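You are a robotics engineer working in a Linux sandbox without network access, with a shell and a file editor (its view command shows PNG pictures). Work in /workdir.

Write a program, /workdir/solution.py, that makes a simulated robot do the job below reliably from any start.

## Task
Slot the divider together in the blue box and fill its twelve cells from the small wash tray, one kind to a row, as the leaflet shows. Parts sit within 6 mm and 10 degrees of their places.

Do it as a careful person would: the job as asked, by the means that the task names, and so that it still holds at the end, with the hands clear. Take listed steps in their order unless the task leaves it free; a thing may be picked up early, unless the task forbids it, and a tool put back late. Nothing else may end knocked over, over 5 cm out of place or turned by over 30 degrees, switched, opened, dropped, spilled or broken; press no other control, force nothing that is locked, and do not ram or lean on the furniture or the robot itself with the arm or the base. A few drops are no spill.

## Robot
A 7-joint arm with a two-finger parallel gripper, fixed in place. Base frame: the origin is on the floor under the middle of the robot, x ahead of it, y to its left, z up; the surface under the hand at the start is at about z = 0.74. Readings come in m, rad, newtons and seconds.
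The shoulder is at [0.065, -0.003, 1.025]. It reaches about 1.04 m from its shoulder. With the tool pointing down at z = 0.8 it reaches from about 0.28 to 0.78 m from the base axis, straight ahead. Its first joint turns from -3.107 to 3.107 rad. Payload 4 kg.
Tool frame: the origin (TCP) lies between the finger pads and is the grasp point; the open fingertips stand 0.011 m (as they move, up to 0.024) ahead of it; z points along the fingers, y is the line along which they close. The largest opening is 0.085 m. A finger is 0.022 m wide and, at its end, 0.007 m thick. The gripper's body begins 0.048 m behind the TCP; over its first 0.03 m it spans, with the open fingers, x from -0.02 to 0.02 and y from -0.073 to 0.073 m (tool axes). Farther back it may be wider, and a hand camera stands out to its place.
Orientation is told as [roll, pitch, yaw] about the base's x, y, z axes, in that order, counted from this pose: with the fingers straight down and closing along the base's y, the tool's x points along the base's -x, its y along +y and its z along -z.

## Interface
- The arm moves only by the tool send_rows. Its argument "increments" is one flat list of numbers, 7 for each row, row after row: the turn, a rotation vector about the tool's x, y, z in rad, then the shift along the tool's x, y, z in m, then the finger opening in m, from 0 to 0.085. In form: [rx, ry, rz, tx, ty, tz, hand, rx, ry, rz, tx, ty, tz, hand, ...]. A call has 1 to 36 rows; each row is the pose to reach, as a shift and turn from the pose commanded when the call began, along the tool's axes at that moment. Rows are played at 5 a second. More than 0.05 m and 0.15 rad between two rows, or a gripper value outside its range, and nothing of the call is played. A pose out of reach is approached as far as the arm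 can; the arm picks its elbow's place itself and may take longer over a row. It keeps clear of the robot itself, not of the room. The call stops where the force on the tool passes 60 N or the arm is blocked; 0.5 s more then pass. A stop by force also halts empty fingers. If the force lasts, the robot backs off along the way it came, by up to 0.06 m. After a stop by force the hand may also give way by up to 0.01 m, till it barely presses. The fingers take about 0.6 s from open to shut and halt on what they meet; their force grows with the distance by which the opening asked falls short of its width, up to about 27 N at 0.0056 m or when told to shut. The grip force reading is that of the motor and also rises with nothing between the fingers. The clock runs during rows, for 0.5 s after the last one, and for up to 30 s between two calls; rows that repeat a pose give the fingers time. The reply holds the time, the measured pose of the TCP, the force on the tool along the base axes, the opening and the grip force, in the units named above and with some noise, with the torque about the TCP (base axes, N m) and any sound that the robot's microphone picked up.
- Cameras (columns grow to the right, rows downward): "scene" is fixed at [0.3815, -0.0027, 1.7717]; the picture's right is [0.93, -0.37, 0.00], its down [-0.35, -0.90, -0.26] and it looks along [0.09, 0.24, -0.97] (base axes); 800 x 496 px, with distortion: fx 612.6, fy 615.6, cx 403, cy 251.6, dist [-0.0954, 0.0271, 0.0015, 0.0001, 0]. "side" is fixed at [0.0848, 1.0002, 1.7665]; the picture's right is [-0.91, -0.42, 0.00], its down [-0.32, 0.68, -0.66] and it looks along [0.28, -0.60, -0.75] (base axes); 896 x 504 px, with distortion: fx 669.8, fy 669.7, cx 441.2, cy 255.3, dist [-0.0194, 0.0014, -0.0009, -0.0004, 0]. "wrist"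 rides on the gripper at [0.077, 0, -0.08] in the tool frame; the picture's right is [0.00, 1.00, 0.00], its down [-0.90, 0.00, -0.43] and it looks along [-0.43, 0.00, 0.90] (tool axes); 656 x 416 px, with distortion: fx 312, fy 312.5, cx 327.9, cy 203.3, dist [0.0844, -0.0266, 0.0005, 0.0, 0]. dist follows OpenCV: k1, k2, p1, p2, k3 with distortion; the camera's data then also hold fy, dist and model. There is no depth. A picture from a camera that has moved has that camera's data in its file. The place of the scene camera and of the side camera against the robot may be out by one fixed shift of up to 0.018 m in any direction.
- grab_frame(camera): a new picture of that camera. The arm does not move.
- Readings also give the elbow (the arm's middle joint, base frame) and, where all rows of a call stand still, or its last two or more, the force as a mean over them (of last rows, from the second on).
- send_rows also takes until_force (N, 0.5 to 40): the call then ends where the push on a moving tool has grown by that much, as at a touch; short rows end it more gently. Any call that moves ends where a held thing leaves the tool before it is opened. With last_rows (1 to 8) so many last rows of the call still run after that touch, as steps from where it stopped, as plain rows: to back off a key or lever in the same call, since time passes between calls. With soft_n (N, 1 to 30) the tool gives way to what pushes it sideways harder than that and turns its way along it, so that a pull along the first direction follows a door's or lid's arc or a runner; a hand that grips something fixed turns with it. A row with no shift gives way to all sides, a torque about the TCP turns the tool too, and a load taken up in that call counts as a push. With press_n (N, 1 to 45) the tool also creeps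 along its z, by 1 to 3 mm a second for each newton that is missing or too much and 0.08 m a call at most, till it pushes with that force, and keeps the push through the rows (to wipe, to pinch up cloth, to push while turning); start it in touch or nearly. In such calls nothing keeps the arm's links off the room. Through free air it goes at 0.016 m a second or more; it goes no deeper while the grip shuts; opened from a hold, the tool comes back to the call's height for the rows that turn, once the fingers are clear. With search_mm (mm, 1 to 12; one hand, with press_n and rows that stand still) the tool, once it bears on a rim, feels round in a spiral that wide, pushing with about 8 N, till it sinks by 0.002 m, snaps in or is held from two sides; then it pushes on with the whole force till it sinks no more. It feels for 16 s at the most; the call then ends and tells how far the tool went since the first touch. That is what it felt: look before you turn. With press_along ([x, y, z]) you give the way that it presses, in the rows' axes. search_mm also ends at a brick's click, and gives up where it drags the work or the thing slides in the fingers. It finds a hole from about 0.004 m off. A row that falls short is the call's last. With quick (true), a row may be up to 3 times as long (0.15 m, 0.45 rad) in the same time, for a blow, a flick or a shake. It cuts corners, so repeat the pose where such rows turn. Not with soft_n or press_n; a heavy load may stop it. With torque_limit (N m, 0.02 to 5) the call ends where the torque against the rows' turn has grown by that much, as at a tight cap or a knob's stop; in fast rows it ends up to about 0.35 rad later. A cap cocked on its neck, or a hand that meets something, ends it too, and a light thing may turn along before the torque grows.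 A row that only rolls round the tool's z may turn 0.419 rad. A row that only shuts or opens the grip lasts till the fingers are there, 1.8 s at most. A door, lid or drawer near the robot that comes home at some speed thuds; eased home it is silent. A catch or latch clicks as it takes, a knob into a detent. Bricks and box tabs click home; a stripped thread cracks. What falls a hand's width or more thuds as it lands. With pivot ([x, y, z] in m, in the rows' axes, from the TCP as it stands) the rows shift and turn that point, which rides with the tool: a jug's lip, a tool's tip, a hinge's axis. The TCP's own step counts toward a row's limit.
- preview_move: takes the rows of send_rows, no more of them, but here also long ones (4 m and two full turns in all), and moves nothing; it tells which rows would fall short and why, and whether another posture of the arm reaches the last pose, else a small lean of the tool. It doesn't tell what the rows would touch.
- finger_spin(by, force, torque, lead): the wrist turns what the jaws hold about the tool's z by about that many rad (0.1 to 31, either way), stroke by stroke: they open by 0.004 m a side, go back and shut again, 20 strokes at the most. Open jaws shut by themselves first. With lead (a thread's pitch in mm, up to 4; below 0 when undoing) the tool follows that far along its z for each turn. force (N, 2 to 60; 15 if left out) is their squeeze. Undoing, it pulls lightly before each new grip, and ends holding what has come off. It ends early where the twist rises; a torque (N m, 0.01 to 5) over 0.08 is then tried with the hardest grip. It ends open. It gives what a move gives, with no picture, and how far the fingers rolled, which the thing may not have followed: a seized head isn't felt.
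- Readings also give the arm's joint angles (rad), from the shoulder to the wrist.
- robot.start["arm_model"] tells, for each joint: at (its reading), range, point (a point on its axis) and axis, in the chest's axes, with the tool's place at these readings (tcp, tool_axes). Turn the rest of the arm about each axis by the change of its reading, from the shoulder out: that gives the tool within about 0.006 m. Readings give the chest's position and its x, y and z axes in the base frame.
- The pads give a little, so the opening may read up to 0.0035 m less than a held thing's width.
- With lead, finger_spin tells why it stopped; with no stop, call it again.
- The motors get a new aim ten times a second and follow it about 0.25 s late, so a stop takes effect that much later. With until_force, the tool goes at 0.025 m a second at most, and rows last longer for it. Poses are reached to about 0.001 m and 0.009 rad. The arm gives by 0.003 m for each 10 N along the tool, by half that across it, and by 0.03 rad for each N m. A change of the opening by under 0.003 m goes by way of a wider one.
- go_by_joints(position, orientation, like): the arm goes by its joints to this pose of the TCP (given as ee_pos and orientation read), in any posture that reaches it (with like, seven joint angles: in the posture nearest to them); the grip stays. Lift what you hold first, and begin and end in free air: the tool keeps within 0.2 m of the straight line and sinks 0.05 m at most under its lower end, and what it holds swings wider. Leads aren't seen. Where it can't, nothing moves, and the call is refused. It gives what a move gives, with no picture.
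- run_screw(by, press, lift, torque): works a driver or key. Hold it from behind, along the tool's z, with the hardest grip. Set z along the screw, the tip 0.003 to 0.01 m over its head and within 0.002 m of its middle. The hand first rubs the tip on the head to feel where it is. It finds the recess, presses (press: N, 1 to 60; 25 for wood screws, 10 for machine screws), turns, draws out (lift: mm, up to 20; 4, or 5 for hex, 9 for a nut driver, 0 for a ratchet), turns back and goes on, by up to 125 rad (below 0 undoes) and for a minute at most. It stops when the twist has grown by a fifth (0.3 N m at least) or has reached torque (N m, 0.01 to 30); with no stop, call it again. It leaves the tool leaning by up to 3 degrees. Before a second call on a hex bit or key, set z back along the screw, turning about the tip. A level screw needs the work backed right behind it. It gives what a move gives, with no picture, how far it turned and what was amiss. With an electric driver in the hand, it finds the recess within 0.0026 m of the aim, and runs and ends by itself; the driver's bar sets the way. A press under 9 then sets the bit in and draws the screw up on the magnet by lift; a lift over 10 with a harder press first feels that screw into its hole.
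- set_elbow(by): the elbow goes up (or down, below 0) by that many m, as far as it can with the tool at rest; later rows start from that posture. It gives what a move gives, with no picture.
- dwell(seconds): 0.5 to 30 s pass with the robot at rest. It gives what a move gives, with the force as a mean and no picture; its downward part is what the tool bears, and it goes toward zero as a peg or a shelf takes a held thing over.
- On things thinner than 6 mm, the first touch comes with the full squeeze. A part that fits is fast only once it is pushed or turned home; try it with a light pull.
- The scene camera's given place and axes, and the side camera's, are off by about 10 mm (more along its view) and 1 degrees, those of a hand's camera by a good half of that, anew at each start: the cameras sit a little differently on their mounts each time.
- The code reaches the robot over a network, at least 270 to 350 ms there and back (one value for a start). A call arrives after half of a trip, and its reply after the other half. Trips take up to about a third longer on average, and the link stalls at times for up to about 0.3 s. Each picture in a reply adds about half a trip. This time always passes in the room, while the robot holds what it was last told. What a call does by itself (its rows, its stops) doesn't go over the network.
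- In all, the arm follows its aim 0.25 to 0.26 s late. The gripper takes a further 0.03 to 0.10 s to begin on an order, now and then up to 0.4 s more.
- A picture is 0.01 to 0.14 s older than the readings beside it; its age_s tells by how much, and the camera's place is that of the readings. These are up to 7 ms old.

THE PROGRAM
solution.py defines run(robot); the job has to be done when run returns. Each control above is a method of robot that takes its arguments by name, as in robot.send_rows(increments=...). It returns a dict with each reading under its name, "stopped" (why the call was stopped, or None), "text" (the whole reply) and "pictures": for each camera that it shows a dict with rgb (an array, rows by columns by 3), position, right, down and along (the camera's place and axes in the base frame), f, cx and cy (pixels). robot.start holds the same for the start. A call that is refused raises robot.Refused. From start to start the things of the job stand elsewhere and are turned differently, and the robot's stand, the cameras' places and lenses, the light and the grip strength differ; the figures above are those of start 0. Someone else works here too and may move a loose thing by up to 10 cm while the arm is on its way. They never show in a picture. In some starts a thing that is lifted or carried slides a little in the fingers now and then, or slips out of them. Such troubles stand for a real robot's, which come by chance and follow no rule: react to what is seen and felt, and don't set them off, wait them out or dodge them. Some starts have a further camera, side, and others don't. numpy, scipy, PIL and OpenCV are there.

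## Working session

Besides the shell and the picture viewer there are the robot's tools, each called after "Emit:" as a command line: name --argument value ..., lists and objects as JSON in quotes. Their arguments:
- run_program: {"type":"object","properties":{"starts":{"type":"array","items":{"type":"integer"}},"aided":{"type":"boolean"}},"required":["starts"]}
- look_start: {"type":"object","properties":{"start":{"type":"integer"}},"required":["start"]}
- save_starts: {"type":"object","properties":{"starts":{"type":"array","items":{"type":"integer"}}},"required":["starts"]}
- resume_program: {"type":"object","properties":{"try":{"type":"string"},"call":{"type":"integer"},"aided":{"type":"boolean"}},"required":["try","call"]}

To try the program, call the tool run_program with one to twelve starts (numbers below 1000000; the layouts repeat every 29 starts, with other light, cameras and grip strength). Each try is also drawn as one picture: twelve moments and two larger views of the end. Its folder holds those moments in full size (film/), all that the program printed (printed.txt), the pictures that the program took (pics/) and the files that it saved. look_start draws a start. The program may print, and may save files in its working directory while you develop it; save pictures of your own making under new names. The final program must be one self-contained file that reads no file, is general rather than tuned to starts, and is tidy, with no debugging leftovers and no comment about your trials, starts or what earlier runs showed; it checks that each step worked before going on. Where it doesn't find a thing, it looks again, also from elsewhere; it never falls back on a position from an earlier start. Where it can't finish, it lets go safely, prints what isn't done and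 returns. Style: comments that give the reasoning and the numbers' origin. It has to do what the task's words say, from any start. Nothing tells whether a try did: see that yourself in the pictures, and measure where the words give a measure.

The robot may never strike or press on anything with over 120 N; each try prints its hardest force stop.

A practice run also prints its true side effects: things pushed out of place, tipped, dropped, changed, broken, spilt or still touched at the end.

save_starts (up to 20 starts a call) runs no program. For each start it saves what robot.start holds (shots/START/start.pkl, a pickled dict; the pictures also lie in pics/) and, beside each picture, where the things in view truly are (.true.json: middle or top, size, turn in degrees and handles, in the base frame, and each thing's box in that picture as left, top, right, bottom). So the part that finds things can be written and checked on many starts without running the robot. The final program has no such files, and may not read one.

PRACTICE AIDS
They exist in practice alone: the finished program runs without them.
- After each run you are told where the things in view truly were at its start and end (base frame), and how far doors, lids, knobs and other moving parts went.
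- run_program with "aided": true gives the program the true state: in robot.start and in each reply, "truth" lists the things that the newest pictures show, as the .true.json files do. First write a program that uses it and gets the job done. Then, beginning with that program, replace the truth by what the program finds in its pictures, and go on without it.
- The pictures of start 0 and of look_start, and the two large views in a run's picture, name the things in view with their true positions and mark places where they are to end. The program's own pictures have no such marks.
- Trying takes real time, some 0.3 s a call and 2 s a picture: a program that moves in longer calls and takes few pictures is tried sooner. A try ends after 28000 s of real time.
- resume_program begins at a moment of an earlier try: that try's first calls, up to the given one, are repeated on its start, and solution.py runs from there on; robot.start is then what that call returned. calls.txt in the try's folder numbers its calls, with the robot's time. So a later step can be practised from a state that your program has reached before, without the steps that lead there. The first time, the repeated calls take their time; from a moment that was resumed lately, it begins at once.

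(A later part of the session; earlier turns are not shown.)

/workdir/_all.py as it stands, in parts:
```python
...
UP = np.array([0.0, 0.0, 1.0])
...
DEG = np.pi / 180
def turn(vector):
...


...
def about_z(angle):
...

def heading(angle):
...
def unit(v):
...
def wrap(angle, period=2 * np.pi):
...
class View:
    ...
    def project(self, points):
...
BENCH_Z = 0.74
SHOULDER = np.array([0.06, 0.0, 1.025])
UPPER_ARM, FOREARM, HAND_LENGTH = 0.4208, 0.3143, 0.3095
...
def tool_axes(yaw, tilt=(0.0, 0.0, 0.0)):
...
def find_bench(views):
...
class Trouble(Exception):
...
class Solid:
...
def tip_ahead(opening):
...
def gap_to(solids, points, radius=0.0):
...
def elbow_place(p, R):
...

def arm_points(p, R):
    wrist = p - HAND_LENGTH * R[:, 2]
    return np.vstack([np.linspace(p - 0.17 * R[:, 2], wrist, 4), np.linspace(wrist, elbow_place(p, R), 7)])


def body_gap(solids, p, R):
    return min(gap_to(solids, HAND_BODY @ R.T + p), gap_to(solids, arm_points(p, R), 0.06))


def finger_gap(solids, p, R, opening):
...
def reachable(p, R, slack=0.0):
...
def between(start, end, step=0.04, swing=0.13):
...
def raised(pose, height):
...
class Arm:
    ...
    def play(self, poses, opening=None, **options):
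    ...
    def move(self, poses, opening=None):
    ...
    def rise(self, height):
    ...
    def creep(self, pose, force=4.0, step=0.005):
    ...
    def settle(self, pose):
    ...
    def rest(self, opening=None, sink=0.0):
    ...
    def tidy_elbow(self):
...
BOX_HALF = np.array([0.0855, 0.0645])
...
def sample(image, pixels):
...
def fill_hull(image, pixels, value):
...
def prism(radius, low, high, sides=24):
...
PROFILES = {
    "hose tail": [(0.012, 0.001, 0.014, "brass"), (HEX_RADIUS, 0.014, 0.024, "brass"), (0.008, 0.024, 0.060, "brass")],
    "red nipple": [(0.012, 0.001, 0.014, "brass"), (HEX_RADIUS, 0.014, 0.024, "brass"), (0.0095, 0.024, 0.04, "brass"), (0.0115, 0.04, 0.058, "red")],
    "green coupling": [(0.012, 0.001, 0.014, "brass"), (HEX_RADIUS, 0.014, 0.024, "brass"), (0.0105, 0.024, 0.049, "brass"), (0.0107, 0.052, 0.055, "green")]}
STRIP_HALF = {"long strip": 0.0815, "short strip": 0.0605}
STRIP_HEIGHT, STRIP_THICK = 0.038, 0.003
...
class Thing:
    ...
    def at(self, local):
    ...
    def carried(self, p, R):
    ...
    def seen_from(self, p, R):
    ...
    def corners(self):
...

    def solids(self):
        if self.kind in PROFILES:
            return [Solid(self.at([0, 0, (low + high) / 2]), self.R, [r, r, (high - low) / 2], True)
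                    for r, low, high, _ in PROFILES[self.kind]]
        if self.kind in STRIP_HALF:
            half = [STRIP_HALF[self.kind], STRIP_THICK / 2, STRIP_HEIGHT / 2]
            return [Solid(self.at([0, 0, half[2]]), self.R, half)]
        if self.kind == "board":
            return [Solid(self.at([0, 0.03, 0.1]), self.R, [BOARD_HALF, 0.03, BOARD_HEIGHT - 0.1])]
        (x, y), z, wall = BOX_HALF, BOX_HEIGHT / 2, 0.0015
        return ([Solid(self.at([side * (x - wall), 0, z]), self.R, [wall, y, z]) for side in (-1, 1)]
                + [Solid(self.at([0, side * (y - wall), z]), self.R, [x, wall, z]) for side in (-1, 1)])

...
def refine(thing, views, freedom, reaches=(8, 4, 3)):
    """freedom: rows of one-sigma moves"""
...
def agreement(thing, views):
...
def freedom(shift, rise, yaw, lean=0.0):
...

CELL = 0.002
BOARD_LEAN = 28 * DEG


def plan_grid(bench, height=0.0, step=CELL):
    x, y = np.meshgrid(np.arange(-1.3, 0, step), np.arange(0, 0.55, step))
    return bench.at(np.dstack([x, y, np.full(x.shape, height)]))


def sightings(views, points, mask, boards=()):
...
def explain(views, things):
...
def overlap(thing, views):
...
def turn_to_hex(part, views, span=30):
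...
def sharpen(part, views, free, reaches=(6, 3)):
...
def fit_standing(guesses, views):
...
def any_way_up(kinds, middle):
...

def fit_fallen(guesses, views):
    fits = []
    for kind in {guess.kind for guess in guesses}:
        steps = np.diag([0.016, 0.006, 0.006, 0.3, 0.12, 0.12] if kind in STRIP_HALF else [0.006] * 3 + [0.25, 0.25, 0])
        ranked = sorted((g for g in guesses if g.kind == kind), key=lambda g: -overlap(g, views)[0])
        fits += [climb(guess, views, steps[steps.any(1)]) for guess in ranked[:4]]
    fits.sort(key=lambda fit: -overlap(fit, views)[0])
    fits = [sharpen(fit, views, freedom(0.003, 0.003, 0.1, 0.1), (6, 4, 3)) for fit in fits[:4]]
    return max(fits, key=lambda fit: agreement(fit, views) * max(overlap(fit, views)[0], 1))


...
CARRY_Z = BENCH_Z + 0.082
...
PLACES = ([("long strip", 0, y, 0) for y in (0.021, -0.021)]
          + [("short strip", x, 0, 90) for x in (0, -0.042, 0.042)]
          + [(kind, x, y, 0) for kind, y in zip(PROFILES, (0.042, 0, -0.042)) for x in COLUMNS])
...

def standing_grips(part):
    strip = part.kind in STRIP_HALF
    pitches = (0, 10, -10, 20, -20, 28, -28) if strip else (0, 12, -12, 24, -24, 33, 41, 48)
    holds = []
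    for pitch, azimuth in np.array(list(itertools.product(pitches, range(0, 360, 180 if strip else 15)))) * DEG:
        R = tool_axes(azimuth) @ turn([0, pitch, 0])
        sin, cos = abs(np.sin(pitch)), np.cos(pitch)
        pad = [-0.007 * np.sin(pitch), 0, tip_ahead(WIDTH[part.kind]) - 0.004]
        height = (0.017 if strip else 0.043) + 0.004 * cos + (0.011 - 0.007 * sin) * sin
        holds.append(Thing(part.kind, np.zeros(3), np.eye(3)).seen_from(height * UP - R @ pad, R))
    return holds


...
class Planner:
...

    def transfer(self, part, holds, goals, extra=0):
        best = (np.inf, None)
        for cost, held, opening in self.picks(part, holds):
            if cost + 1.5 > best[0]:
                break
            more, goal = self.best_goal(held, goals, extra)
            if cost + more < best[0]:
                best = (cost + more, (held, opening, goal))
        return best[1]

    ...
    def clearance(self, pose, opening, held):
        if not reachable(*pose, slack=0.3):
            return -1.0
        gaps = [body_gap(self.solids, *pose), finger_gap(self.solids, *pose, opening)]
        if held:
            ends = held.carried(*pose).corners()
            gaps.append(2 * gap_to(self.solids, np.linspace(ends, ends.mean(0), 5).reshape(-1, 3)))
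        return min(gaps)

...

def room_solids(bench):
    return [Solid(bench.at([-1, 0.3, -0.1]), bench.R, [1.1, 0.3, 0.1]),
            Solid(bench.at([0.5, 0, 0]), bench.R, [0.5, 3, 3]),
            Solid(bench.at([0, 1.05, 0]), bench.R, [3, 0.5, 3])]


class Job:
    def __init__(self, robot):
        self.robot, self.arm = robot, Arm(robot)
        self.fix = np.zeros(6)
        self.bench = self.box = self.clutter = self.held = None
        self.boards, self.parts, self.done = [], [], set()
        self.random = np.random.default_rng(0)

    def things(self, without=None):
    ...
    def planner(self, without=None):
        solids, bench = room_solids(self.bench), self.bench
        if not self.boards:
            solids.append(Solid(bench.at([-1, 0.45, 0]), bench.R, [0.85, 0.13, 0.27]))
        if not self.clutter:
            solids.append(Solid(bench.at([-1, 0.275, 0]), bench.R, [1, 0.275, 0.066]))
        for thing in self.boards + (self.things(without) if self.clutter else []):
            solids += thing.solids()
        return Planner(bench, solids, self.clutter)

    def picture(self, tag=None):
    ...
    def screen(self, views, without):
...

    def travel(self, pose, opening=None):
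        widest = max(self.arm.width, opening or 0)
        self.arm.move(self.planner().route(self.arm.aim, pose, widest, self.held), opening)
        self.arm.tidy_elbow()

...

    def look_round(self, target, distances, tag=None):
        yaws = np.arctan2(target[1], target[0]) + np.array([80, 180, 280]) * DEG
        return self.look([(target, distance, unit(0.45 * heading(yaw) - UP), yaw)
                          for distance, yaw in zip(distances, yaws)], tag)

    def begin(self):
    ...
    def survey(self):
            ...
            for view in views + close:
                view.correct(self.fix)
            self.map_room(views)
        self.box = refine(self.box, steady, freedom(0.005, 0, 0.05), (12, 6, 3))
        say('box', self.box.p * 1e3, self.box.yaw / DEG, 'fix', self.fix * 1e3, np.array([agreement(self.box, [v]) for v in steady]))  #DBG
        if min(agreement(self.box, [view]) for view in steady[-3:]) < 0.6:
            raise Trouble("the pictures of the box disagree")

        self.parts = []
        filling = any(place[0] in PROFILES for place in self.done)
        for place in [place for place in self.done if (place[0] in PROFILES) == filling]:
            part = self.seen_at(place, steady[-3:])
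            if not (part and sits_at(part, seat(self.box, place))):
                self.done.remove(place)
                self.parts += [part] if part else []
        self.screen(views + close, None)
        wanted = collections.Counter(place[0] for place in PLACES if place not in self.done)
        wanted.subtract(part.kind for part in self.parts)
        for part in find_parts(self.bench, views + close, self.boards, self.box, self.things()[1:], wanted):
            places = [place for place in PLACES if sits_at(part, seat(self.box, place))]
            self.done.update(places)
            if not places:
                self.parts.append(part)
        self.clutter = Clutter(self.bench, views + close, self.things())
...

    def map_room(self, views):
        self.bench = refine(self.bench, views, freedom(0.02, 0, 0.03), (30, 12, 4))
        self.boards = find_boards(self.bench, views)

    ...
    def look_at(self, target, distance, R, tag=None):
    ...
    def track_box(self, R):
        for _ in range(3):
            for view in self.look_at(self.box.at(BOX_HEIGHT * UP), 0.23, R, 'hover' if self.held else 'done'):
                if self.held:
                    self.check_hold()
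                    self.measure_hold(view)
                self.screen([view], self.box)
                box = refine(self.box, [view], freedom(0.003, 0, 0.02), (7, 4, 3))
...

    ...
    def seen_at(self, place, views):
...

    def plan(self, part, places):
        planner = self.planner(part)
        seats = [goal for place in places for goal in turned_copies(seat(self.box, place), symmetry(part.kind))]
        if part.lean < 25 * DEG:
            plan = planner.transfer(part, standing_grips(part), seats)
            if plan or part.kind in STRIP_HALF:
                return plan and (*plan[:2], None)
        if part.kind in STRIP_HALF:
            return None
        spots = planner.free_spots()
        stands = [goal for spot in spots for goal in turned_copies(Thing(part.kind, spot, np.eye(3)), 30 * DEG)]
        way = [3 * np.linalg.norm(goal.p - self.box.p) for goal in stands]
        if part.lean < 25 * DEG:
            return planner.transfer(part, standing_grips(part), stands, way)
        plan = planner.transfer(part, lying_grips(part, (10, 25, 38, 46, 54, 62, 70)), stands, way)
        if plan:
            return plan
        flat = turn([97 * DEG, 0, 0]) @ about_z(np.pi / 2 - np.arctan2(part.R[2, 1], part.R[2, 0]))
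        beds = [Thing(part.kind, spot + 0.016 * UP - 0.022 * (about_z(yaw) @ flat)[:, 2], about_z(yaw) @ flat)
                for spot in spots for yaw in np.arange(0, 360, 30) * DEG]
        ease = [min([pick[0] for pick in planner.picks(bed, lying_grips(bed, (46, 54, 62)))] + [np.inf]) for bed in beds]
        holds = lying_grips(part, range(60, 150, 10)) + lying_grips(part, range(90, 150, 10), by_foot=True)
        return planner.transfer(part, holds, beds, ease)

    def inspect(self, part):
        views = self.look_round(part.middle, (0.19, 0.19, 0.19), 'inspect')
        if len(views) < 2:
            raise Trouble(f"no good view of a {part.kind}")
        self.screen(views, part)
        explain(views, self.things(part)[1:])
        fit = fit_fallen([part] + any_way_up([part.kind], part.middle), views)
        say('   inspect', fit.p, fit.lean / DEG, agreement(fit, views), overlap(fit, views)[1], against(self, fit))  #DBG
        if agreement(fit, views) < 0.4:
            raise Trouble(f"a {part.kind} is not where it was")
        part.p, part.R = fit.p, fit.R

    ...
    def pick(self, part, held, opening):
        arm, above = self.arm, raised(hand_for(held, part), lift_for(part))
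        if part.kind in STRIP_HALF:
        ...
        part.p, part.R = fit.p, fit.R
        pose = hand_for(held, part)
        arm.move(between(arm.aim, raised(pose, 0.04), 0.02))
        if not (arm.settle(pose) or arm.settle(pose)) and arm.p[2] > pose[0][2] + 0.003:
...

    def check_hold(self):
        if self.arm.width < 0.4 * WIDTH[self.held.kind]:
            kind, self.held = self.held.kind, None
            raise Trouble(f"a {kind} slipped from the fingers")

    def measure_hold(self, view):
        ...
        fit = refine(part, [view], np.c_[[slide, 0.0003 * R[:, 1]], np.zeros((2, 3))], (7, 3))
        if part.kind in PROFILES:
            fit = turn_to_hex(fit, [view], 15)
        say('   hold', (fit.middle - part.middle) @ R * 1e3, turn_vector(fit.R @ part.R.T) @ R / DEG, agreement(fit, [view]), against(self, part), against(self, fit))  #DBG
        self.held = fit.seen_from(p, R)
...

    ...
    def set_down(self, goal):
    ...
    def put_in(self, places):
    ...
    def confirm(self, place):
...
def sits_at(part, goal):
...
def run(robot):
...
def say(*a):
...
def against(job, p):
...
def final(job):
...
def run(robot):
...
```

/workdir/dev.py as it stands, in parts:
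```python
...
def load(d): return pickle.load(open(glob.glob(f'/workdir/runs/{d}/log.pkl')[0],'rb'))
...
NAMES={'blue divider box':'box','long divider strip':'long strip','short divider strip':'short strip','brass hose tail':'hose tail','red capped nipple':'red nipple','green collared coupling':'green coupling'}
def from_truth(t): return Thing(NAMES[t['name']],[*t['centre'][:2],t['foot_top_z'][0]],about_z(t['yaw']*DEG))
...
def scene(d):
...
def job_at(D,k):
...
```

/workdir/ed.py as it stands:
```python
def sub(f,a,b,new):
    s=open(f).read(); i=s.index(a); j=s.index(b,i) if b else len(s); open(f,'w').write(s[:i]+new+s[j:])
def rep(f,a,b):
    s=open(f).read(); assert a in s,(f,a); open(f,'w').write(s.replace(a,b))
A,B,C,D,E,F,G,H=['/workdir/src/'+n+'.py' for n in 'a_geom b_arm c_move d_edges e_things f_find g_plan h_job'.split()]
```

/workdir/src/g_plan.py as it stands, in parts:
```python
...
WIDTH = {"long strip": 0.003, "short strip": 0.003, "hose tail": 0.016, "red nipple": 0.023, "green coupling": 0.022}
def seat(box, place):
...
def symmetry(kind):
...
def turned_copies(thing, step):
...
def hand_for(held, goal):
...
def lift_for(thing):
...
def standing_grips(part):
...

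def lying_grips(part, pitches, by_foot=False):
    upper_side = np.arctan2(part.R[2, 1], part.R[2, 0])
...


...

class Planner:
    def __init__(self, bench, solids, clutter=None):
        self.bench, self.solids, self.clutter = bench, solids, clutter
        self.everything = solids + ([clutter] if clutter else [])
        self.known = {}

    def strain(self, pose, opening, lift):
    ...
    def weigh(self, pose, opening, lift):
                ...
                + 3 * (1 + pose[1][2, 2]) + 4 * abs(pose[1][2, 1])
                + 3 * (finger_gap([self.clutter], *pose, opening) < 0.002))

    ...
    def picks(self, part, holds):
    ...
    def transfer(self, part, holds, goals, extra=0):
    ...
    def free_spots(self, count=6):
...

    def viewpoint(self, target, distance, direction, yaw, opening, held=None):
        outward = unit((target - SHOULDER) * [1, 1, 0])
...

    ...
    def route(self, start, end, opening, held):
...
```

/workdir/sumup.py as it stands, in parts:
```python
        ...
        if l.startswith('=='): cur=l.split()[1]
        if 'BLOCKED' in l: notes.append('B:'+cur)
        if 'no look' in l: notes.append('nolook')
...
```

View /workdir/v/a.png

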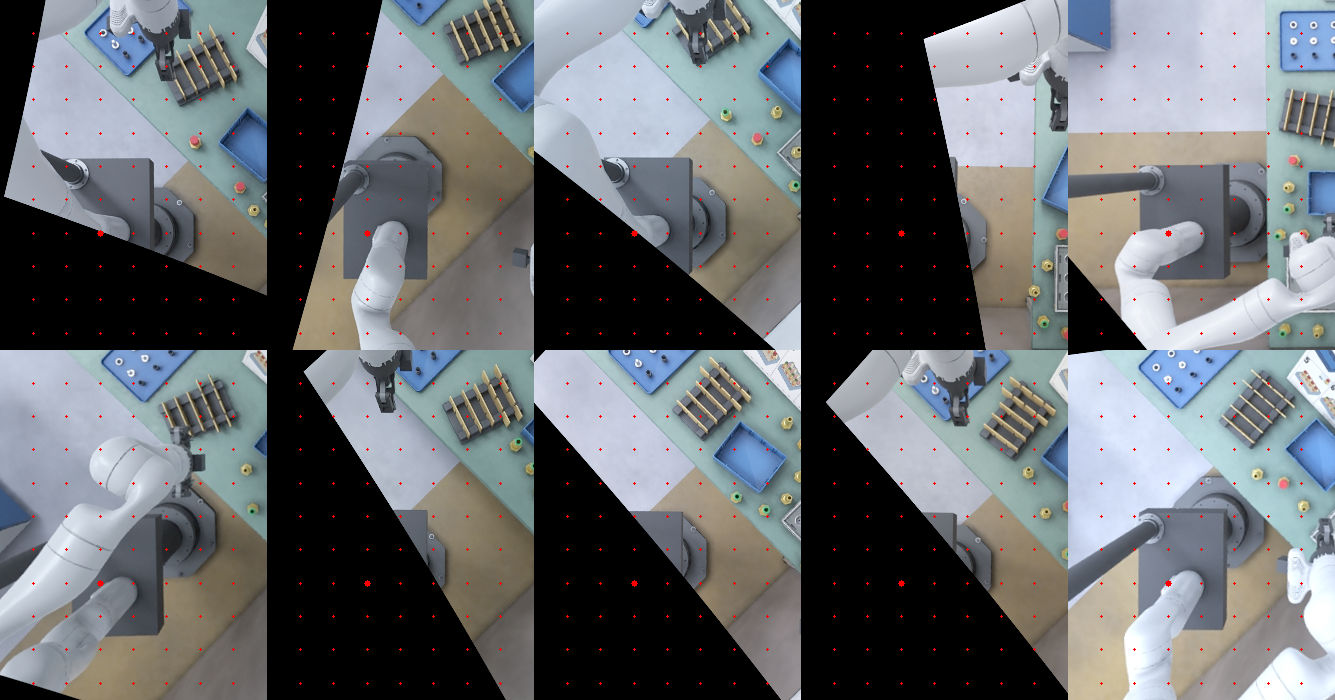

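```bash
cd /workdir
python - <<'E'
from ed import *
sub(C,"def arm_points","def body_gap",'''def arm_points(p, R):
    wrist, elbow = p - HAND_LENGTH * R[:, 2], elbow_place(p, R)
    return np.linspace([p - 0.17 * R[:, 2], wrist, elbow], [wrist, elbow, SHOULDER], 7).reshape(-1, 3)


''')
sub(G,"def lying_grips","class Planner",'''def grip_at(kind, tip, y, z, width):
    return Thing(kind, np.zeros(3), np.eye(3)).seen_from(tip - tip_ahead(width) * z, np.c_[np.cross(y, z), y, z])


def upper_side(part):
    return np.arctan2(part.R[2, 1], part.R[2, 0])


def lying_grips(part, pitches, by_foot=False):
    height = part.at(0.046 * UP)[2] - part.corners()[:, 2].min()
    holds = []
    for pitch, roll, side in itertools.product(np.array(pitches) * DEG, np.array([0, 18, -18]) * DEG, (1, -1)):
        sin, cos, outward = np.sin(pitch), np.cos(pitch), heading(upper_side(part) + roll)
        if by_foot:
            tip = (0.012 - 0.011 * sin) * UP - 0.006 * sin * outward
        else:
            depth = np.clip(height - 0.0025 - 0.024 * abs(roll), 0.005, 0.009)
            tip = (0.046 - 0.011 * sin * np.clip(3 * cos, -1, 1)) * UP + (0.011 * abs(cos) - depth) * outward
        holds.append(grip_at(part.kind, tip, side * np.cross(UP, outward), -cos * UP - sin * outward, 0.02))
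    return holds


def end_grips(part):
    length = PROFILES[part.kind][-1][2]
    holds = []
    for roll, side in itertools.product(np.arange(-45, 46, 15) * DEG, (1, -1)):
        z = -heading(upper_side(part) + roll)
        holds.append(grip_at(part.kind, length / 2 * UP + 0.005 * (1 - abs(roll)) * z, side * UP, z, length))
    return holds


def flat_grips(part):
    face = np.array([0, np.sign(part.R[2, 1]), 0])
    holds = []
    for pitch, along, side in itertools.product(np.array([0, 15, -15, 30, -30]) * DEG, (0, 0.025, -0.025), (1, -1)):
        tip = [along, 0, STRIP_HEIGHT / 2] + (0.011 * abs(np.sin(pitch)) - 0.0005) * face
        holds.append(grip_at(part.kind, tip, side * UP, [np.sin(pitch), 0, 0] - np.cos(pitch) * face, STRIP_HEIGHT))
    return holds


def grip_width(held):
    if abs(held.R[1, 2]) > 0.7:
        return np.ptp(held.local(held.corners())[:, 2])
    by_foot = held.kind in PROFILES and held.local(0.02 * UP)[2] < 0.014
    return 0.024 if by_foot else WIDTH[held.kind]


def backed_off(pose, distance):
    p, R = pose
    return p + distance * unit(UP - R[2, 1] * R[:, 1] - R[2, 1] ** 2 * R[:, 2]), R


class Patch:
    def __init__(self, bench, mask, height):
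        self.bench, self.height, self.p, self.size = bench, height, bench.p, np.inf
        self.apart = ndimage.distance_transform_edt(~mask) * CELL

    def distance(self, points):
        local = self.bench.local(points) + [MAP_LENGTH, 0, 0]
        cell = np.clip(np.round(local[..., :2] / CELL), 0, np.array(self.apart.shape[::-1]) - 1).astype(int)
        beyond = np.linalg.norm(local[..., :2] - cell * CELL, axis=-1) - CELL
        return np.hypot(np.maximum(self.apart[cell[..., 1], cell[..., 0]], beyond),
                        np.maximum(local[..., 2] - self.height, 0))


class Clutter:
    def __init__(self, bench, views, things):
        self.grid = plan_grid(bench)
        known = np.zeros(self.grid.shape[:2], np.uint8)
        for thing in things:
            fill_hull(known, (bench.local(thing.corners())[:, :2] + [MAP_LENGTH, 0]) / CELL, 1)

        def covered(height):
            bare = sightings(views, self.grid + height * UP, "bench").max(0)
            mask = ndimage.binary_closing(bare.filled(1) < 0.5, np.ones((4, 4)))
            mask = ndimage.binary_fill_holes(mask) & (cv2.dilate(known, np.ones((3, 3))) == 0)
            return ndimage.binary_fill_holes(ndimage.binary_opening(mask, np.ones((5, 5)))), np.ma.getmaskarray(bare)

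        (low, unseen), (high, _) = covered(0.001), covered(0.024)
        self.bulk = Patch(bench, low | high, 0.032)
        self.rims = Patch(bench, high & ~ndimage.binary_erosion(high, iterations=3), 0.03)
        self.room = ndimage.distance_transform_edt(np.pad(~(low | unseen), 1))[1:-1, 1:-1] * CELL


''')
rep(F,"CELL = 0.002\n","CELL = 0.002\nMAP_LENGTH = 1.3\n")
rep(F,"np.arange(-1.3, 0, step)","np.arange(-MAP_LENGTH, 0, step)")
rep(G,"([clutter] if clutter else [])","([clutter.bulk] if clutter else [])")
rep(G,"finger_gap([self.clutter], *pose","finger_gap([self.clutter.bulk], *pose")
rep(G,'''    def viewpoint(''','''    def way_out(self, part):
        solids, ends = self.solids[1:], part.corners()
        top = part.at(0.019 * UP) + UP * (STRIP_THICK / 2 if part.kind in STRIP_HALF else 0.016)
        points = np.linspace(ends, ends.mean(0), 6).reshape(-1, 3)
        around = np.vstack([points, part.at(0.04 * UP) + prism(0.03, 0, 0)])
        now, outward = gap_to(solids, points), np.arctan2(top[1], top[0])
        options = []
        for angle, length in itertools.product(np.arange(0, 360, 15) * DEG, (0.025, 0.045)):
            shift = length * heading(angle)
            if min(gap_to(solids, points + share * shift) for share in (0.1, 0.2, 0.4, 0.6, 0.8)) > min(now, 0.002) - 0.001:
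                options.append((gap_to(solids, points + shift) + gap_to(solids, around + shift), angle, shift))
        for _, _, shift in sorted(options, key=lambda option: -option[0])[:6]:
            for lean, swing in itertools.product((0, 15, 30, 45), sorted(range(-120, 121, 30), key=abs)):
                R = turn(lean * DEG * heading(outward - np.pi / 2)) @ tool_axes(outward + np.pi + swing * DEG)
                p = top - R @ [-0.011 * np.clip(5 * R[2, 0], -1, 1), 0, tip_ahead(0)]
                if max(self.strain((p + share * shift, R), 0.0, 0.08) for share in (0, 0.5, 1)) < np.inf:
                    return (p, R), shift
        return None

    def viewpoint(''')
sub(H,"def room_solids","class Job",'''def room_solids(bench):
    return [Solid(bench.at([-1, 0.3, -0.1]), bench.R, [1.1, 0.3, 0.1]),
            Solid(bench.at([0.5, 0, 0]), bench.R, [0.5, 3, 3]),
            Solid(bench.at([0, 1.05, 0]), bench.R, [3, 0.5, 3]),
            Solid([0.04, 0.04, 0.64], np.eye(3), [0.13, 0.18, 0.1]),
            Solid([-0.055, 0.17, 1.3], np.eye(3), [0.02, 0.02, 0.6], True)]


''')
rep(H,"        self.random =","        self.bumps = []\n        self.random =")
rep(H,'''        return Planner(bench, solids, self.clutter)''','''        if without and without.lean > 25 * DEG:
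            solids += [self.clutter.rims] + self.bumps
        return Planner(bench, solids, self.clutter)''')
sub(H,"    def travel","    def look_round",'''    def route_to(self, pose, opening=None):
        return self.planner().route(self.arm.aim, pose, max(self.arm.width, opening or 0), self.held)

    def follow(self, path, opening=None):
        try:
            self.arm.move(path, opening)
        finally:
            self.check_hold()
        self.arm.tidy_elbow()

    def travel(self, pose, opening=None):
        self.follow(self.route_to(pose, opening), opening)

    def look(self, wishes, tag=None):
        views = []
        for wish in wishes:
            try:
                path = self.route_to(self.planner().viewpoint(*wish, self.arm.width, self.held))
            except Trouble as trouble:
                say('   no look:', trouble)  #DBG
                continue
            self.follow(path)
            views.append(self.picture(tag))
        return views

''')
rep(H,"        if self.arm.width < 0.4 * WIDTH[self.held.kind]:\n            kind,","        if self.held and self.arm.width < 0.4 * grip_width(self.held):\n            kind,")
rep(H,"""                    self.check_hold()
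                    self.measure_hold(view)""","""                    self.measure_hold(view)""")
rep(H,'''        if part.kind in PROFILES:
            fit = turn_to_hex(fit, [view], 15)''','''        if part.kind in PROFILES:
            fit = turn_to_hex(fit, [view], 15)
            fit.p[2] = min(fit.p[2], part.p[2])''')
sub(H,"    def plan(","    def inspect",'''    def plan(self, part, places):
        planner = self.planner(part)
        if part.kind in STRIP_HALF or part.lean < 25 * DEG:
            seats = [goal for place in places for goal in turned_copies(seat(self.box, place), symmetry(part.kind))]
            plan = planner.transfer(part, standing_grips(part), seats)
            if plan:
                return *plan[:2], None
        if part.kind in STRIP_HALF:
            return None
        spots = planner.free_spots()
        stands = [goal for spot in spots for goal in turned_copies(Thing(part.kind, spot, np.eye(3)), 30 * DEG)]
        way = [3 * np.linalg.norm(goal.p - self.box.p) for goal in stands]
        if part.lean < 25 * DEG:
            return planner.transfer(part, standing_grips(part), stands, way)
        plan = planner.transfer(part, lying_grips(part, (10, 25, 38, 46, 54, 62, 70)), stands, way)
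        if plan:
            return plan
        flat = turn([97 * DEG, 0, 0]) @ about_z(np.pi / 2 - upper_side(part))
        beds = [Thing(part.kind, spot + 0.016 * UP - 0.022 * (about_z(yaw) @ flat)[:, 2], about_z(yaw) @ flat)
                for spot in spots for yaw in np.arange(0, 360, 30) * DEG]
        ease = [min([pick[0] for pick in planner.picks(bed, lying_grips(bed, (46, 54, 62)))] + [np.inf]) for bed in beds]
        holds = lying_grips(part, range(60, 150, 10)) + lying_grips(part, range(90, 150, 10), by_foot=True)
        return planner.transfer(part, holds, beds, ease) or planner.transfer(part, end_grips(part), beds, ease)

    def drag(self, part, pose, shift):
        self.travel(raised(pose, 0.08), 0.0)
        self.arm.creep(raised(pose, 0.008))
        if not self.arm.creep(raised(pose, -0.008), 3, 0.002):
            pressed = raised(self.arm.aim, -0.002)
            self.arm.play([pressed])
            self.arm.creep((pressed[0] + shift, pressed[1]), 10, 0.002)
        self.arm.rise(0.08)
        part.p = part.p + shift

''')
sub(H,"        pose = hand_for(held, part)\n        arm.move","    def check_hold",'''        pose, width = hand_for(held, part), grip_width(held)
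        arm.move(between(arm.aim, backed_off(pose, 0.04), 0.02))
        if not (arm.settle(pose) or arm.settle(pose)) and np.linalg.norm(arm.p - pose[0]) > 0.004:
            self.bumps += [Solid(arm.p + arm.R @ [0, side * (opening / 2 + 0.005), tip_ahead(opening)], arm.R, [0.008, 0.002, 0.001])
                           for side in (-1, 1)]
            arm.creep(backed_off(pose, 0.04), 12)
            raise Trouble(f"the fingers met something beside a {part.kind}")
        arm.rest(0.0)
        if not 0.4 * width < arm.width < width + 0.003:
            arm.rest(opening)
            arm.creep(backed_off(pose, 0.04), 12)
            raise Trouble(f"the fingers missed a {part.kind}")
        self.parts.remove(part)
        self.bumps = []
        self.held = Thing(part.kind, held.p + [1, 0, 1] * ((pose[0] - arm.p) @ arm.R), held.R)
        self.source = self.held.carried(arm.p, arm.R)
        arm.creep(backed_off(arm.aim, 0.025), 12)
        self.check_hold()
        self.follow(between(arm.aim, raised(arm.aim, lift_for(self.held.carried(*arm.aim))), 0.02))

''')
rep(H,"self.arm, raised(hand_for(held, part), lift_for(part))","self.arm, backed_off(hand_for(held, part), lift_for(part))")
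E
sed -n '/def weigh/,/def best_goal/p' src/g_plan.py
```

```text
    def weigh(self, pose, opening, lift):
        above = raised(pose, lift)
        if not (reachable(*pose) and reachable(*above)):
            return np.inf
        body = min(body_gap(self.everything, *pose), body_gap(self.solids, *above))
        fingers = finger_gap(self.solids, *pose, opening) if body > 0.004 else 0
        if fingers < 0.001:
            return np.inf
        q, span = posture(*above)
        return (0.04 / body + 0.004 / fingers + 0.2 * q[6] ** 2 + 0.2 * q[4] ** 2 + 2 * ramp(span, 0.69, 0.73)
                + 3 * (1 + pose[1][2, 2]) + 4 * abs(pose[1][2, 1])
                + 3 * (finger_gap([self.clutter.bulk], *pose, opening) < 0.002))

    def best_goal(self, held, goals, extra=0):
```

```bash
cd /workdir && sed -n '/def inspect/,$p' src/h_job.py; ls runs | tail -5
```

```text
    def inspect(self, part):
        views = self.look_round(part.middle, (0.19, 0.19, 0.19), 'inspect')
        if len(views) < 2:
            raise Trouble(f"no good view of a {part.kind}")
        self.screen(views, part)
        explain(views, self.things(part)[1:])
        fit = fit_fallen([part] + any_way_up([part.kind], part.middle), views)
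        say('   inspect', fit.p, fit.lean / DEG, agreement(fit, views), overlap(fit, views)[1], against(self, fit))  #DBG
        if agreement(fit, views) < 0.4:
            raise Trouble(f"a {part.kind} is not where it was")
        part.p, part.R = fit.p, fit.R

    def locate_strip(self, part, R):
        views = [view for swing in (-25, 25) for view in self.look_at(part.middle, 0.26, about_z(swing * DEG) @ R, 'strip')]
        if not views:
            raise Trouble(f"no view of a {part.kind}")
        self.screen(views, part)
        explain(views, self.things(part)[1:])
        return fit_standing([Thing(kind, part.p, part.R) for kind in STRIP_HALF], views), views

    def locate_fitting(self, part):
        views = [self.picture('above')]
        self.screen(views, part)
        explain(views, self.things(part)[1:])
        fit = refine(part, views, freedom(0.003, 0, 0.01), (10, 5, 3))
        return (turn_to_hex(fit, views, 10) if part.lean < 5 * DEG else fit), views

    def pick(self, part, held, opening):
        arm, above = self.arm, backed_off(hand_for(held, part), lift_for(part))
        if part.kind in STRIP_HALF:
            fit, views = self.locate_strip(part, above[1])
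            self.travel(above, opening)
        else:
            self.travel(above, opening)
            fit, views = self.locate_fitting(part)
        say('   above', part.local(fit.p) * 1e3, wrap(fit.yaw - part.yaw) / DEG, agreement(fit, views), overlap(fit, views)[1], against(self, fit))  #DBG
        if fit.kind != part.kind or agreement(fit, views) < 0.5 or overlap(fit, views)[1] < 0.15:
            raise Trouble(f"a {part.kind} is not where it was")
        part.p, part.R = fit.p, fit.R
        pose, width = hand_for(held, part), grip_width(held)
        arm.move(between(arm.aim, backed_off(pose, 0.04), 0.02))
        if not (arm.settle(pose) or arm.settle(pose)) and np.linalg.norm(arm.p - pose[0]) > 0.004:
            self.bumps += [Solid(arm.p + arm.R @ [0, side * (opening / 2 + 0.005), tip_ahead(opening)], arm.R, [0.008, 0.002, 0.001])
                           for side in (-1, 1)]
            arm.creep(backed_off(pose, 0.04), 12)
            raise Trouble(f"the fingers met something beside a {part.kind}")
        arm.rest(0.0)
        if not 0.4 * width < arm.width < width + 0.003:
            arm.rest(opening)
            arm.creep(backed_off(pose, 0.04), 12)
            raise Trouble(f"the fingers missed a {part.kind}")
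        self.parts.remove(part)
        self.bumps = []
        self.held = Thing(part.kind, held.p + [1, 0, 1] * ((pose[0] - arm.p) @ arm.R), held.R)
        self.source = self.held.carried(arm.p, arm.R)
        arm.creep(backed_off(arm.aim, 0.025), 12)
        self.check_hold()
        self.follow(between(arm.aim, raised(arm.aim, lift_for(self.held.carried(*arm.aim))), 0.02))

    def check_hold(self):
        if self.held and self.arm.width < 0.4 * grip_width(self.held):
            kind, self.held = self.held.kind, None
            raise Trouble(f"a {kind} slipped from the fingers")

    def measure_hold(self, view):
        part, (p, R) = self.held.carried(*view.tool), view.tool
        slide = 0.001 * part.R[:, 0] if part.kind in STRIP_HALF else 0.002 * UP
        fit = refine(part, [view], np.c_[[slide, 0.0003 * R[:, 1]], np.zeros((2, 3))], (7, 3))
        if part.kind in PROFILES:
            fit = turn_to_hex(fit, [view], 15)
            fit.p[2] = min(fit.p[2], part.p[2])
        say('   hold', (fit.middle - part.middle) @ R * 1e3, turn_vector(fit.R @ part.R.T) @ R / DEG, agreement(fit, [view]), against(self, part), against(self, fit))  #DBG
        self.held = fit.seen_from(p, R)
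        view.clear *= 1 - silhouette(view, [fit], 3)

    def lower(self, goal, entry):
        arm, pose = self.arm, hand_for(self.held, goal)
        self.travel(raised(pose, lift_for(goal)))
        force0, moment0 = arm.rest()
        arm.settle(raised(pose, entry))
        for _ in range(5):
            self.check_hold()
            if arm.creep(raised(pose, -0.007), 3, 0.002):
                return False, np.zeros(3)
            self.check_hold()
            if arm.p[2] - pose[0][2] < 0.002:
                return True, None
            force, moment = arm.rest(sink=0.0015)
            say('   lean', (arm.p - pose[0]) @ goal.R * 1e3, (force - force0) @ goal.R, (moment - moment0) @ goal.R)  #DBG
            if (force - force0)[2] > 1.5:
                break
        lever = np.cross(UP, moment - moment0 - np.cross(self.held.carried(arm.p, arm.R).middle - arm.p, force - force0))
        return arm.p[2] - pose[0][2] < 0.012, -unit(lever + 1e-9)

    def let_go(self):
        part, self.held = self.held.carried(self.arm.p, self.arm.R), None
        self.arm.rest(self.arm.width + 0.008)
        self.arm.creep(raised(self.arm.aim, 0.02), 12)
        self.arm.rise(lift_for(part) - 0.02)
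        return part

    def set_down(self, goal):
        self.lower(goal, 0.02)
        self.let_go()
        self.parts.append(goal)

    def put_in(self, places):
        nudge = np.zeros(3)
        for _ in range(5):
            choices = [(place, goal) for place in places
                       for goal in turned_copies(seat(self.box, place), symmetry(place[0]))]
            cost, goal = self.planner().best_goal(self.held, [goal for _, goal in choices])
            if cost == np.inf:
                raise Trouble("the hand has no room at the box")
            place = next(place for place, other in choices if other is goal)
            before = self.box
            self.track_box(hand_for(self.held, goal)[1])
            if np.abs(self.box.corners() - before.corners()).max() > 0.008:
                continue
            goal = goal.seen_from(before.p, before.R).carried(self.box.p + nudge, self.box.R)
            home, away = self.lower(goal, 0.044 if goal.kind in STRIP_HALF else 0.03)
            if home:
                self.let_go()
                return place
            say('   BLOCKED', away @ self.box.R)  #DBG
            nudge += 0.0015 * away
            self.arm.rise(lift_for(self.held.carried(*self.arm.aim)))
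        raise Trouble(f"a {self.held.kind} does not go in")

    def confirm(self, place):
        self.done.add(place)
        part = self.seen_at(place, [self.track_box(tool_axes(yaw_and_tilt(self.arm.R)[0]))])
        if not (part and sits_at(part, seat(self.box, place))):
            raise Trouble(f"a {place[0]} does not sit as it should")

    def step(self, kind):
        places = [place for place in PLACES if place[0] == kind and place not in self.done]
        parts = [part for part in self.parts if part.kind == kind]
        for part in sorted(parts, key=lambda part: (part.lean > 25 * DEG, np.linalg.norm(part.p - SHOULDER))):
            say('==', kind, part.p, round(part.lean / DEG))  #DBG
            if part.lean > 5 * DEG:
                self.inspect(part)
            plan = self.plan(part, places)
            if plan:
                held, opening, goal = plan
                say('   plan pitch', round(np.arctan2(held.R[0, 2], -held.R[2, 2]) / DEG), opening, 'via', goal and (goal.p, round(goal.lean / DEG)))  #DBG
                self.pick(part, held, opening)
                if goal:
                    self.set_down(goal)
                else:
                    self.confirm(self.put_in(places))
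                return
        raise Trouble(f"no {kind} can be taken")

    def make_safe(self):
        self.arm.rest()
        if self.held and self.arm.width < 0.4 * WIDTH[self.held.kind]:
            self.held = None
        lowest = self.held.carried(*self.arm.aim).corners()[:, 2].min() if self.held else self.arm.p[2] - 0.05
        if lowest < CARRY_Z:
            self.arm.rise(CARRY_Z - lowest)
        if self.held:
            self.set_down(self.source)

    def work(self):
        self.begin()
        current, troubles = False, 0
        for _ in range(80):
            try:
                if not current:
                    self.make_safe()
                    self.survey()
                    current = True
                left = [place for place in PLACES if place not in self.done]
                if not left:
                    final(self)  #DBG
                    return
                self.step(left[0][0])
            except Trouble as trouble:
                print(f"{trouble}; looking again")
                say('TROUBLE', trouble)  #DBG
                current, troubles = False, troubles + 1
                if troubles > 5:
                    return


def sits_at(part, goal):
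    return (part.kind == goal.kind and np.linalg.norm(part.middle - goal.middle) < 0.0055 and part.lean < 8 * DEG
            and abs(wrap(part.yaw - goal.yaw, symmetry(part.kind))) < 9 * DEG)


def run(robot):
    job = Job(robot)
    job.work()
    print("done", len(job.done))
012_start46
012_start5
013_start17
013_start3
013_start8
```

```bash
cd /workdir && python - <<'E'
from ed import *
rep(F,"def fit_fallen(",'''def notch_contrast(strip, views):
    long = strip.kind == "long strip"
    notches = np.array([[x, 0, z + 0.021 * long] for x in ((-0.042, 0, 0.042) if long else (-0.021, 0.021))
                        for z in np.arange(0.003, 0.015, 0.002)])
    total = 0.0
    for view in views:
        pixels = view.project(strip.at(notches + np.array([-0.007, 0, 0.007])[:, None, None] * [1, 0, 0]))
        left, notch, right = sample(view.rgb, pixels).astype(float)
        unlike = np.minimum(np.linalg.norm(notch - left, axis=1), np.linalg.norm(notch - right, axis=1))
        total += np.sum(unlike * sample(view.clear, pixels).min(0))
    return total


def by_notches(strip, views):
    flipped = Thing(strip.kind, strip.at(STRIP_HEIGHT * UP), strip.R @ np.diag([1, -1, -1]))
    return max(strip, flipped, key=lambda either: notch_contrast(either, views))


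def on_bench(part):
    if part.kind in STRIP_HALF and part.corners()[:, 2].max() < BENCH_Z + 0.007:
        x, y = unit(part.R[:, 0] * [1, 1, 0]), np.sign(part.R[2, 1]) * UP
        return Thing(part.kind, [*part.p[:2], BENCH_Z + STRIP_THICK / 2], np.c_[x, y, np.cross(x, y)])
    return Thing(part.kind, part.p + max(BENCH_Z - part.corners()[:, 2].min(), 0) * UP, part.R)


def fit_fallen(''')
rep(G,'''def standing_grips(part):
    strip = part.kind in STRIP_HALF
    pitches = (0, 10, -10, 20, -20, 28, -28) if strip else (0, 12, -12, 24, -24, 33, 41, 48)
''','''def top_grips(part):
    strip = part.kind in STRIP_HALF
    if not strip:
        pitches, lowest = (0, 12, -12, 24, -24, 33, 41, 48), 0.043
    elif part.lean < 25 * DEG:
        pitches, lowest = (0, 10, -10, 20, -20, 28, -28), 0.017
    else:
        pitches, lowest = range(-45, 46, 15), 0.026
''')
rep(G,"(0.017 if strip else 0.043)","lowest")
rep(H,"standing_grips","top_grips")
rep(G,'''        above = raised(pose, lift)
        if not (reachable(*pose) and reachable(*above)):''','''        above = backed_off(pose, lift)
        if not (reachable(*pose) and reachable(*above) and reachable(*raised(pose, lift))):''')
rep(G,'''        fingers = finger_gap(self.solids, *pose, opening) if body > 0.004 else 0
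        if fingers < 0.001:
            return np.inf''','''        fingers = finger_gap(self.solids, *pose, opening) if body > 0.004 else 0
        if fingers < 0.001 or finger_gap(self.solids[1:], *pose, max(opening - 0.009, 0.0)) <= 0:
            return np.inf''')
rep(G,"    def way_out(",'''    def ledges(self, strip):
        y, z = np.sign(strip.R[2, 1]) * UP, -self.bench.R[:, 1]
        beds = [Thing(strip.kind, self.bench.at([x, STRIP_HEIGHT - 0.015, STRIP_THICK / 2]), np.c_[np.cross(y, z), y, z])
                for x in np.arange(-STRIP_HALF[strip.kind] - 0.01, -1.2, -0.015)]
        return [bed for bed in beds if gap_to(self.everything[1:], bed.points() + 0.017 * UP) > 0.004]

    def way_out(''')
rep(E,"    def solids(self):",'''    def points(self):
        corners = self.corners()
        if self.kind in STRIP_HALF:
            return np.linspace(corners, corners[::-1], 14).reshape(-1, 3)
        return corners

    def solids(self):''')
rep(E,"np.linspace(corners, corners[::-1], 14)","np.linspace(corners[:4], corners[4:8], 25)")
rep(G,'''            ends = held.carried(*pose).corners()
            gaps.append(2 * gap_to(self.solids, np.linspace(ends, ends.mean(0), 5).reshape(-1, 3)))''','''            gaps.append(2 * gap_to(self.solids, held.carried(*pose).points()))''')
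rep(G,"solids, ends = self.solids[1:], part.corners()","solids, points = self.solids[1:], part.points()")
rep(G,"        points = np.linspace(ends, ends.mean(0), 6).reshape(-1, 3)\n","")
rep(G,"    def transfer(",'''    def ease(self, part, holds):
        return min([cost for cost, _, _ in self.picks(part, holds)] + [np.inf])

    def transfer(''')
rep(H,"ease = [min([pick[0] for pick in planner.picks(bed, lying_grips(bed, (46, 54, 62)))] + [np.inf]) for bed in beds]","ease = [planner.ease(bed, lying_grips(bed, (46, 54, 62))) for bed in beds]")
rep(H,'''        if part.kind in STRIP_HALF:
            return None
''','''        if part.kind in STRIP_HALF:
            beds = planner.ledges(part)
            return planner.transfer(part, flat_grips(part), beds, [planner.ease(bed, top_grips(bed)) for bed in beds])
''')
sub(H,"        fit = fit_fallen([part]","        say('   inspect'",'''        fit = sharpen(part, views, freedom(0.003, 0.003, 0.05, 0.05), (10, 6, 3))
        if agreement(fit, views) < 0.7:
            fit = max(fit, fit_fallen([part] + any_way_up([part.kind], part.middle), views), key=lambda f: agreement(f, views))
        fit = on_bench(by_notches(fit, views) if fit.kind in STRIP_HALF else fit)
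''')
sub(H,"    def locate_strip","        arm.move(between(arm.aim, backed_off(pose, 0.04)",'''    def locate(self, part, views):
        self.screen(views, part)
        explain(views, self.things(part)[1:])
        if part.kind in STRIP_HALF:
            fit = fit_standing([Thing(kind, part.p, part.R) for kind in STRIP_HALF], views)
        else:
            fit = refine(part, views, freedom(0.003, 0, 0.01), (10, 5, 3))
            fit = turn_to_hex(fit, views, 10) if part.lean < 5 * DEG else fit
        say('   above', part.local(fit.p) * 1e3, wrap(fit.yaw - part.yaw) / DEG, agreement(fit, views), overlap(fit, views)[1], against(self, fit))  #DBG
        if fit.kind != part.kind or agreement(fit, views) < 0.5 or overlap(fit, views)[1] < 0.15:
            raise Trouble(f"a {part.kind} is not where it was")
        part.p, part.R = fit.p, fit.R

    def pick(self, part, held, opening):
        arm, above = self.arm, backed_off(hand_for(held, part), lift_for(part))
        if part.kind in STRIP_HALF and part.lean < 5 * DEG:
            views = [v for swing in (-25, 25) for v in self.look_at(part.middle, 0.26, about_z(swing * DEG) @ above[1], 'strip')]
            self.locate(part, views or [self.picture('strip')])
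        self.travel(above, opening)
        if part.kind in PROFILES:
            self.locate(part, [self.picture('above')])
        pose, width = hand_for(held, part), grip_width(held)
''')
rep(H,'''        arm.rest(0.0)
        if not 0.4''','''        if part.kind in STRIP_HALF and width > STRIP_THICK:
            arm.rest(width + 0.006)
            arm.creep(raised(pose, -0.004), 2, 0.001)
        arm.rest(0.0)
        if not 0.4''')
sub(H,"    def step(","def sits_at",'''    def move_on(self, part, places):
        say('==', part.kind, part.p, round(part.lean / DEG))  #DBG
        if part.lean > 5 * DEG:
            self.inspect(part)
        plan = self.plan(part, places)
        if not plan:
            return False
        held, opening, goal = plan
        say('   plan pitch', round(np.arctan2(held.R[0, 2], -held.R[2, 2]) / DEG), opening, 'via', goal and (self.bench.local(goal.p), round(goal.lean / DEG)))  #DBG
        self.pick(part, held, opening)
        if goal:
            self.set_down(goal)
        else:
            self.confirm(self.put_in(places))
        return True

    def urgency(self, part):
        on_box = (abs(self.box.local(part.middle)[:2]) < BOX_HALF + 0.02).all()
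        fallen = part.lean > 5 * DEG
        return not on_box, fallen != (part.kind in STRIP_HALF), np.linalg.norm(part.p - SHOULDER)

    def step(self, kind):
        places = [place for place in PLACES if place[0] == kind and place not in self.done]
        parts = sorted((part for part in self.parts if part.kind == kind), key=self.urgency)
        if any(self.move_on(part, places) for part in parts):
            return
        for part in parts:
            way_out = part.lean > 25 * DEG and self.planner(part).way_out(part)
            if way_out:
                say('   DRAG', way_out[1] @ self.bench.R * 1e3)  #DBG
                self.drag(part, *way_out)
                return
            near = [other for other in self.parts if other.kind != kind and np.linalg.norm(other.middle - part.middle) < 0.09]
            if any(self.move_on(other, []) for other in near):
                return
        raise Trouble(f"no {kind} can be taken")

    def make_safe(self):
        self.arm.rest()
        with contextlib.suppress(Trouble):
            self.check_hold()
        lowest = self.held.carried(*self.arm.aim).corners()[:, 2].min() if self.held else self.arm.p[2] - 0.05
        if lowest < CARRY_Z:
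            self.arm.rise(CARRY_Z - lowest)
        if self.held:
            self.set_down(self.source)

    def work(self):
        self.begin()
        kinds = list(dict.fromkeys(place[0] for place in PLACES))
        surveyed, most_done, effort = False, 0, 0
        while True:
            left = [place[0] for place in PLACES if place[0] in kinds and place not in self.done]
            try:
                if not surveyed:
                    self.make_safe()
                    self.survey()
                    surveyed = True
                elif left:
                    self.step(left[0])
                elif self.check_box():
                    final(self)  #DBG
                    return
            except (Trouble, self.robot.Refused) as trouble:
                print(f"{trouble}; looking again")
                say('TROUBLE', trouble)  #DBG
                surveyed = False
            effort = 0 if len(self.done) > most_done else effort + 1
            most_done = max(most_done, len(self.done))
            if effort > 16:
                if not left or left[0] in STRIP_HALF:
                    return
                kinds.remove(left[0])
                effort = 0


''')
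sub(H,"        self.parts = []\n        filling","        self.screen(views + close",'''        self.parts = []
        self.review(steady[-3:])
''')
rep(H,"    def map_room(",'''    def review(self, views):
        filling = any(place[0] in PROFILES for place in self.done)
        count = len(self.done)
        for place in [place for place in self.done if (place[0] in PROFILES) == filling]:
            part = self.seen_at(place, views)
            if not (part and sits_at(part, seat(self.box, place))):
                self.done.remove(place)
                self.parts += [part] if part else []
        return len(self.done) == count

    def check_box(self):
        views = [self.track_box(tool_axes(self.bench.yaw + swing * DEG)) for swing in (-150, -30)]
        if not self.review(views):
            raise Trouble("a part does not sit as it should")
        return True

    def map_room(''')
sub(H,"def run(robot)",None,'''def run(robot):
    job = Job(robot)
    job.work()
    with contextlib.suppress(Trouble, robot.Refused):
        job.make_safe()
    missing = collections.Counter(place[0] for place in PLACES if place not in job.done)
    if missing:
        say('NOT DONE', dict(missing))  #DBG
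        print("Not in place:", ", ".join(f"{count} x {kind}" for kind, count in missing.items()))
''')
rep(H,"< 9 * DEG)","< 7.5 * DEG)")
E
sed -i "s/if 'BLOCKED' in l: notes.append('B:'+cur)/if 'BLOCKED' in l: notes.append('B:'+cur)\n        if 'DRAG' in l or 'DROP' in l or 'RESULT' in l: notes.append(l.strip())/" sumup.py
cat > t22.py <<'E'
from dev import *
D=load('010_start0'); J=job_at(D,13)
for k in range(29):
    s=pickle.load(open(f'shots/{k}/start.pkl','rb')); c,y,_=find_bench([View(s['pictures']['scene'])]); bench=Thing('bench',c,about_z(y))
    T=json.load(open(glob.glob(f'shots/{k}/pics/*scene.true.json')[0])); T=T if isinstance(T,list) else T['things']
    P=[from_truth(t) for t in T if t['name'] in NAMES]
    cl=Clutter.__new__(Clutter); m=np.zeros((275,650),bool); m[-1,-1]=1; cl.bulk=Patch(bench,m,.03)
    pl=Planner(bench,room_solids(bench)+[x for p in P for x in p.solids()],cl); out=[]
    for kind in STRIP_HALF:
        beds=pl.ledges(Thing(kind,[0,0,0],turn([np.pi/2,0,0]))); e=np.array([pl.ease(b,top_grips(b)) for b in beds])
        out.append([round(bench.local(b.p)[0],2).item() for b,x in zip(beds,e) if x<np.inf])
    print(k,[(len(o),o[:1]+o[-1:]) for o in out],end='; ')
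E
python t22.py
```

```text
0 [(8, [-0.41, -0.51]), (9, [-0.39, -0.51])]; 1 [(9, [-0.47, -0.59]), (11, [-0.45, -0.6])]; 2 [(0, []), (0, [])]; 3 [(33, [-0.09, -0.57]), (35, [-0.07, -0.58])]; 4 [(0, []), (0, [])]; 5 [(38, [-0.54, -1.16]), (41, [-0.52, -1.17])]; 6 [(0, []), (0, [])]; 7 [(8, [-0.45, -0.56]), (8, [-0.45, -0.55])]; 8 [(17, [-0.09, -0.51]), (21, [-0.07, -0.51])]; 9 [(2, [-0.59, -0.6]), (1, [-0.6, -0.6])]; 10 [(7, [-0.27, -0.56]), (11, [-0.25, -0.55])]; 11 [(0, []), (0, [])]; 12 [(17, [-0.33, -0.57]), (20, [-0.09, -0.58])]; 13 [(24, [-0.29, -0.63]), (26, [-0.09, -0.63])]; 14 [(8, [-0.09, -0.57]), (12, [-0.07, -0.57])]; 15 [(8, [-0.14, -0.3]), (8, [-0.13, -0.3])]; 16 [(0, []), (0, [])]; 17 [(15, [-0.39, -0.6]), (17, [-0.37, -0.61])]; 18 [(17, [-0.09, -0.33]), (20, [-0.07, -0.36])]; 19 [(25, [-0.26, -0.62]), (27, [-0.24, -0.63])]; 20 [(11, [-0.09, -0.54]), (16, [-0.07, -0.55])]; 21 [(0, []), (0, [])]; 22 [(0, []), (0, [])]; 23 [(11, [-0.41, -0.56]), (14, [-0.16, -0.57])]; 24 [(19, [-0.09, -0.56]), (23, [-0.07, -0.55])]; 25 [(0, []), (0, [])]; 26 [(0, []), (0, [])]; 27 [(0, []), (0, [])]; 28 [(0, []), (0, [])]; 
```

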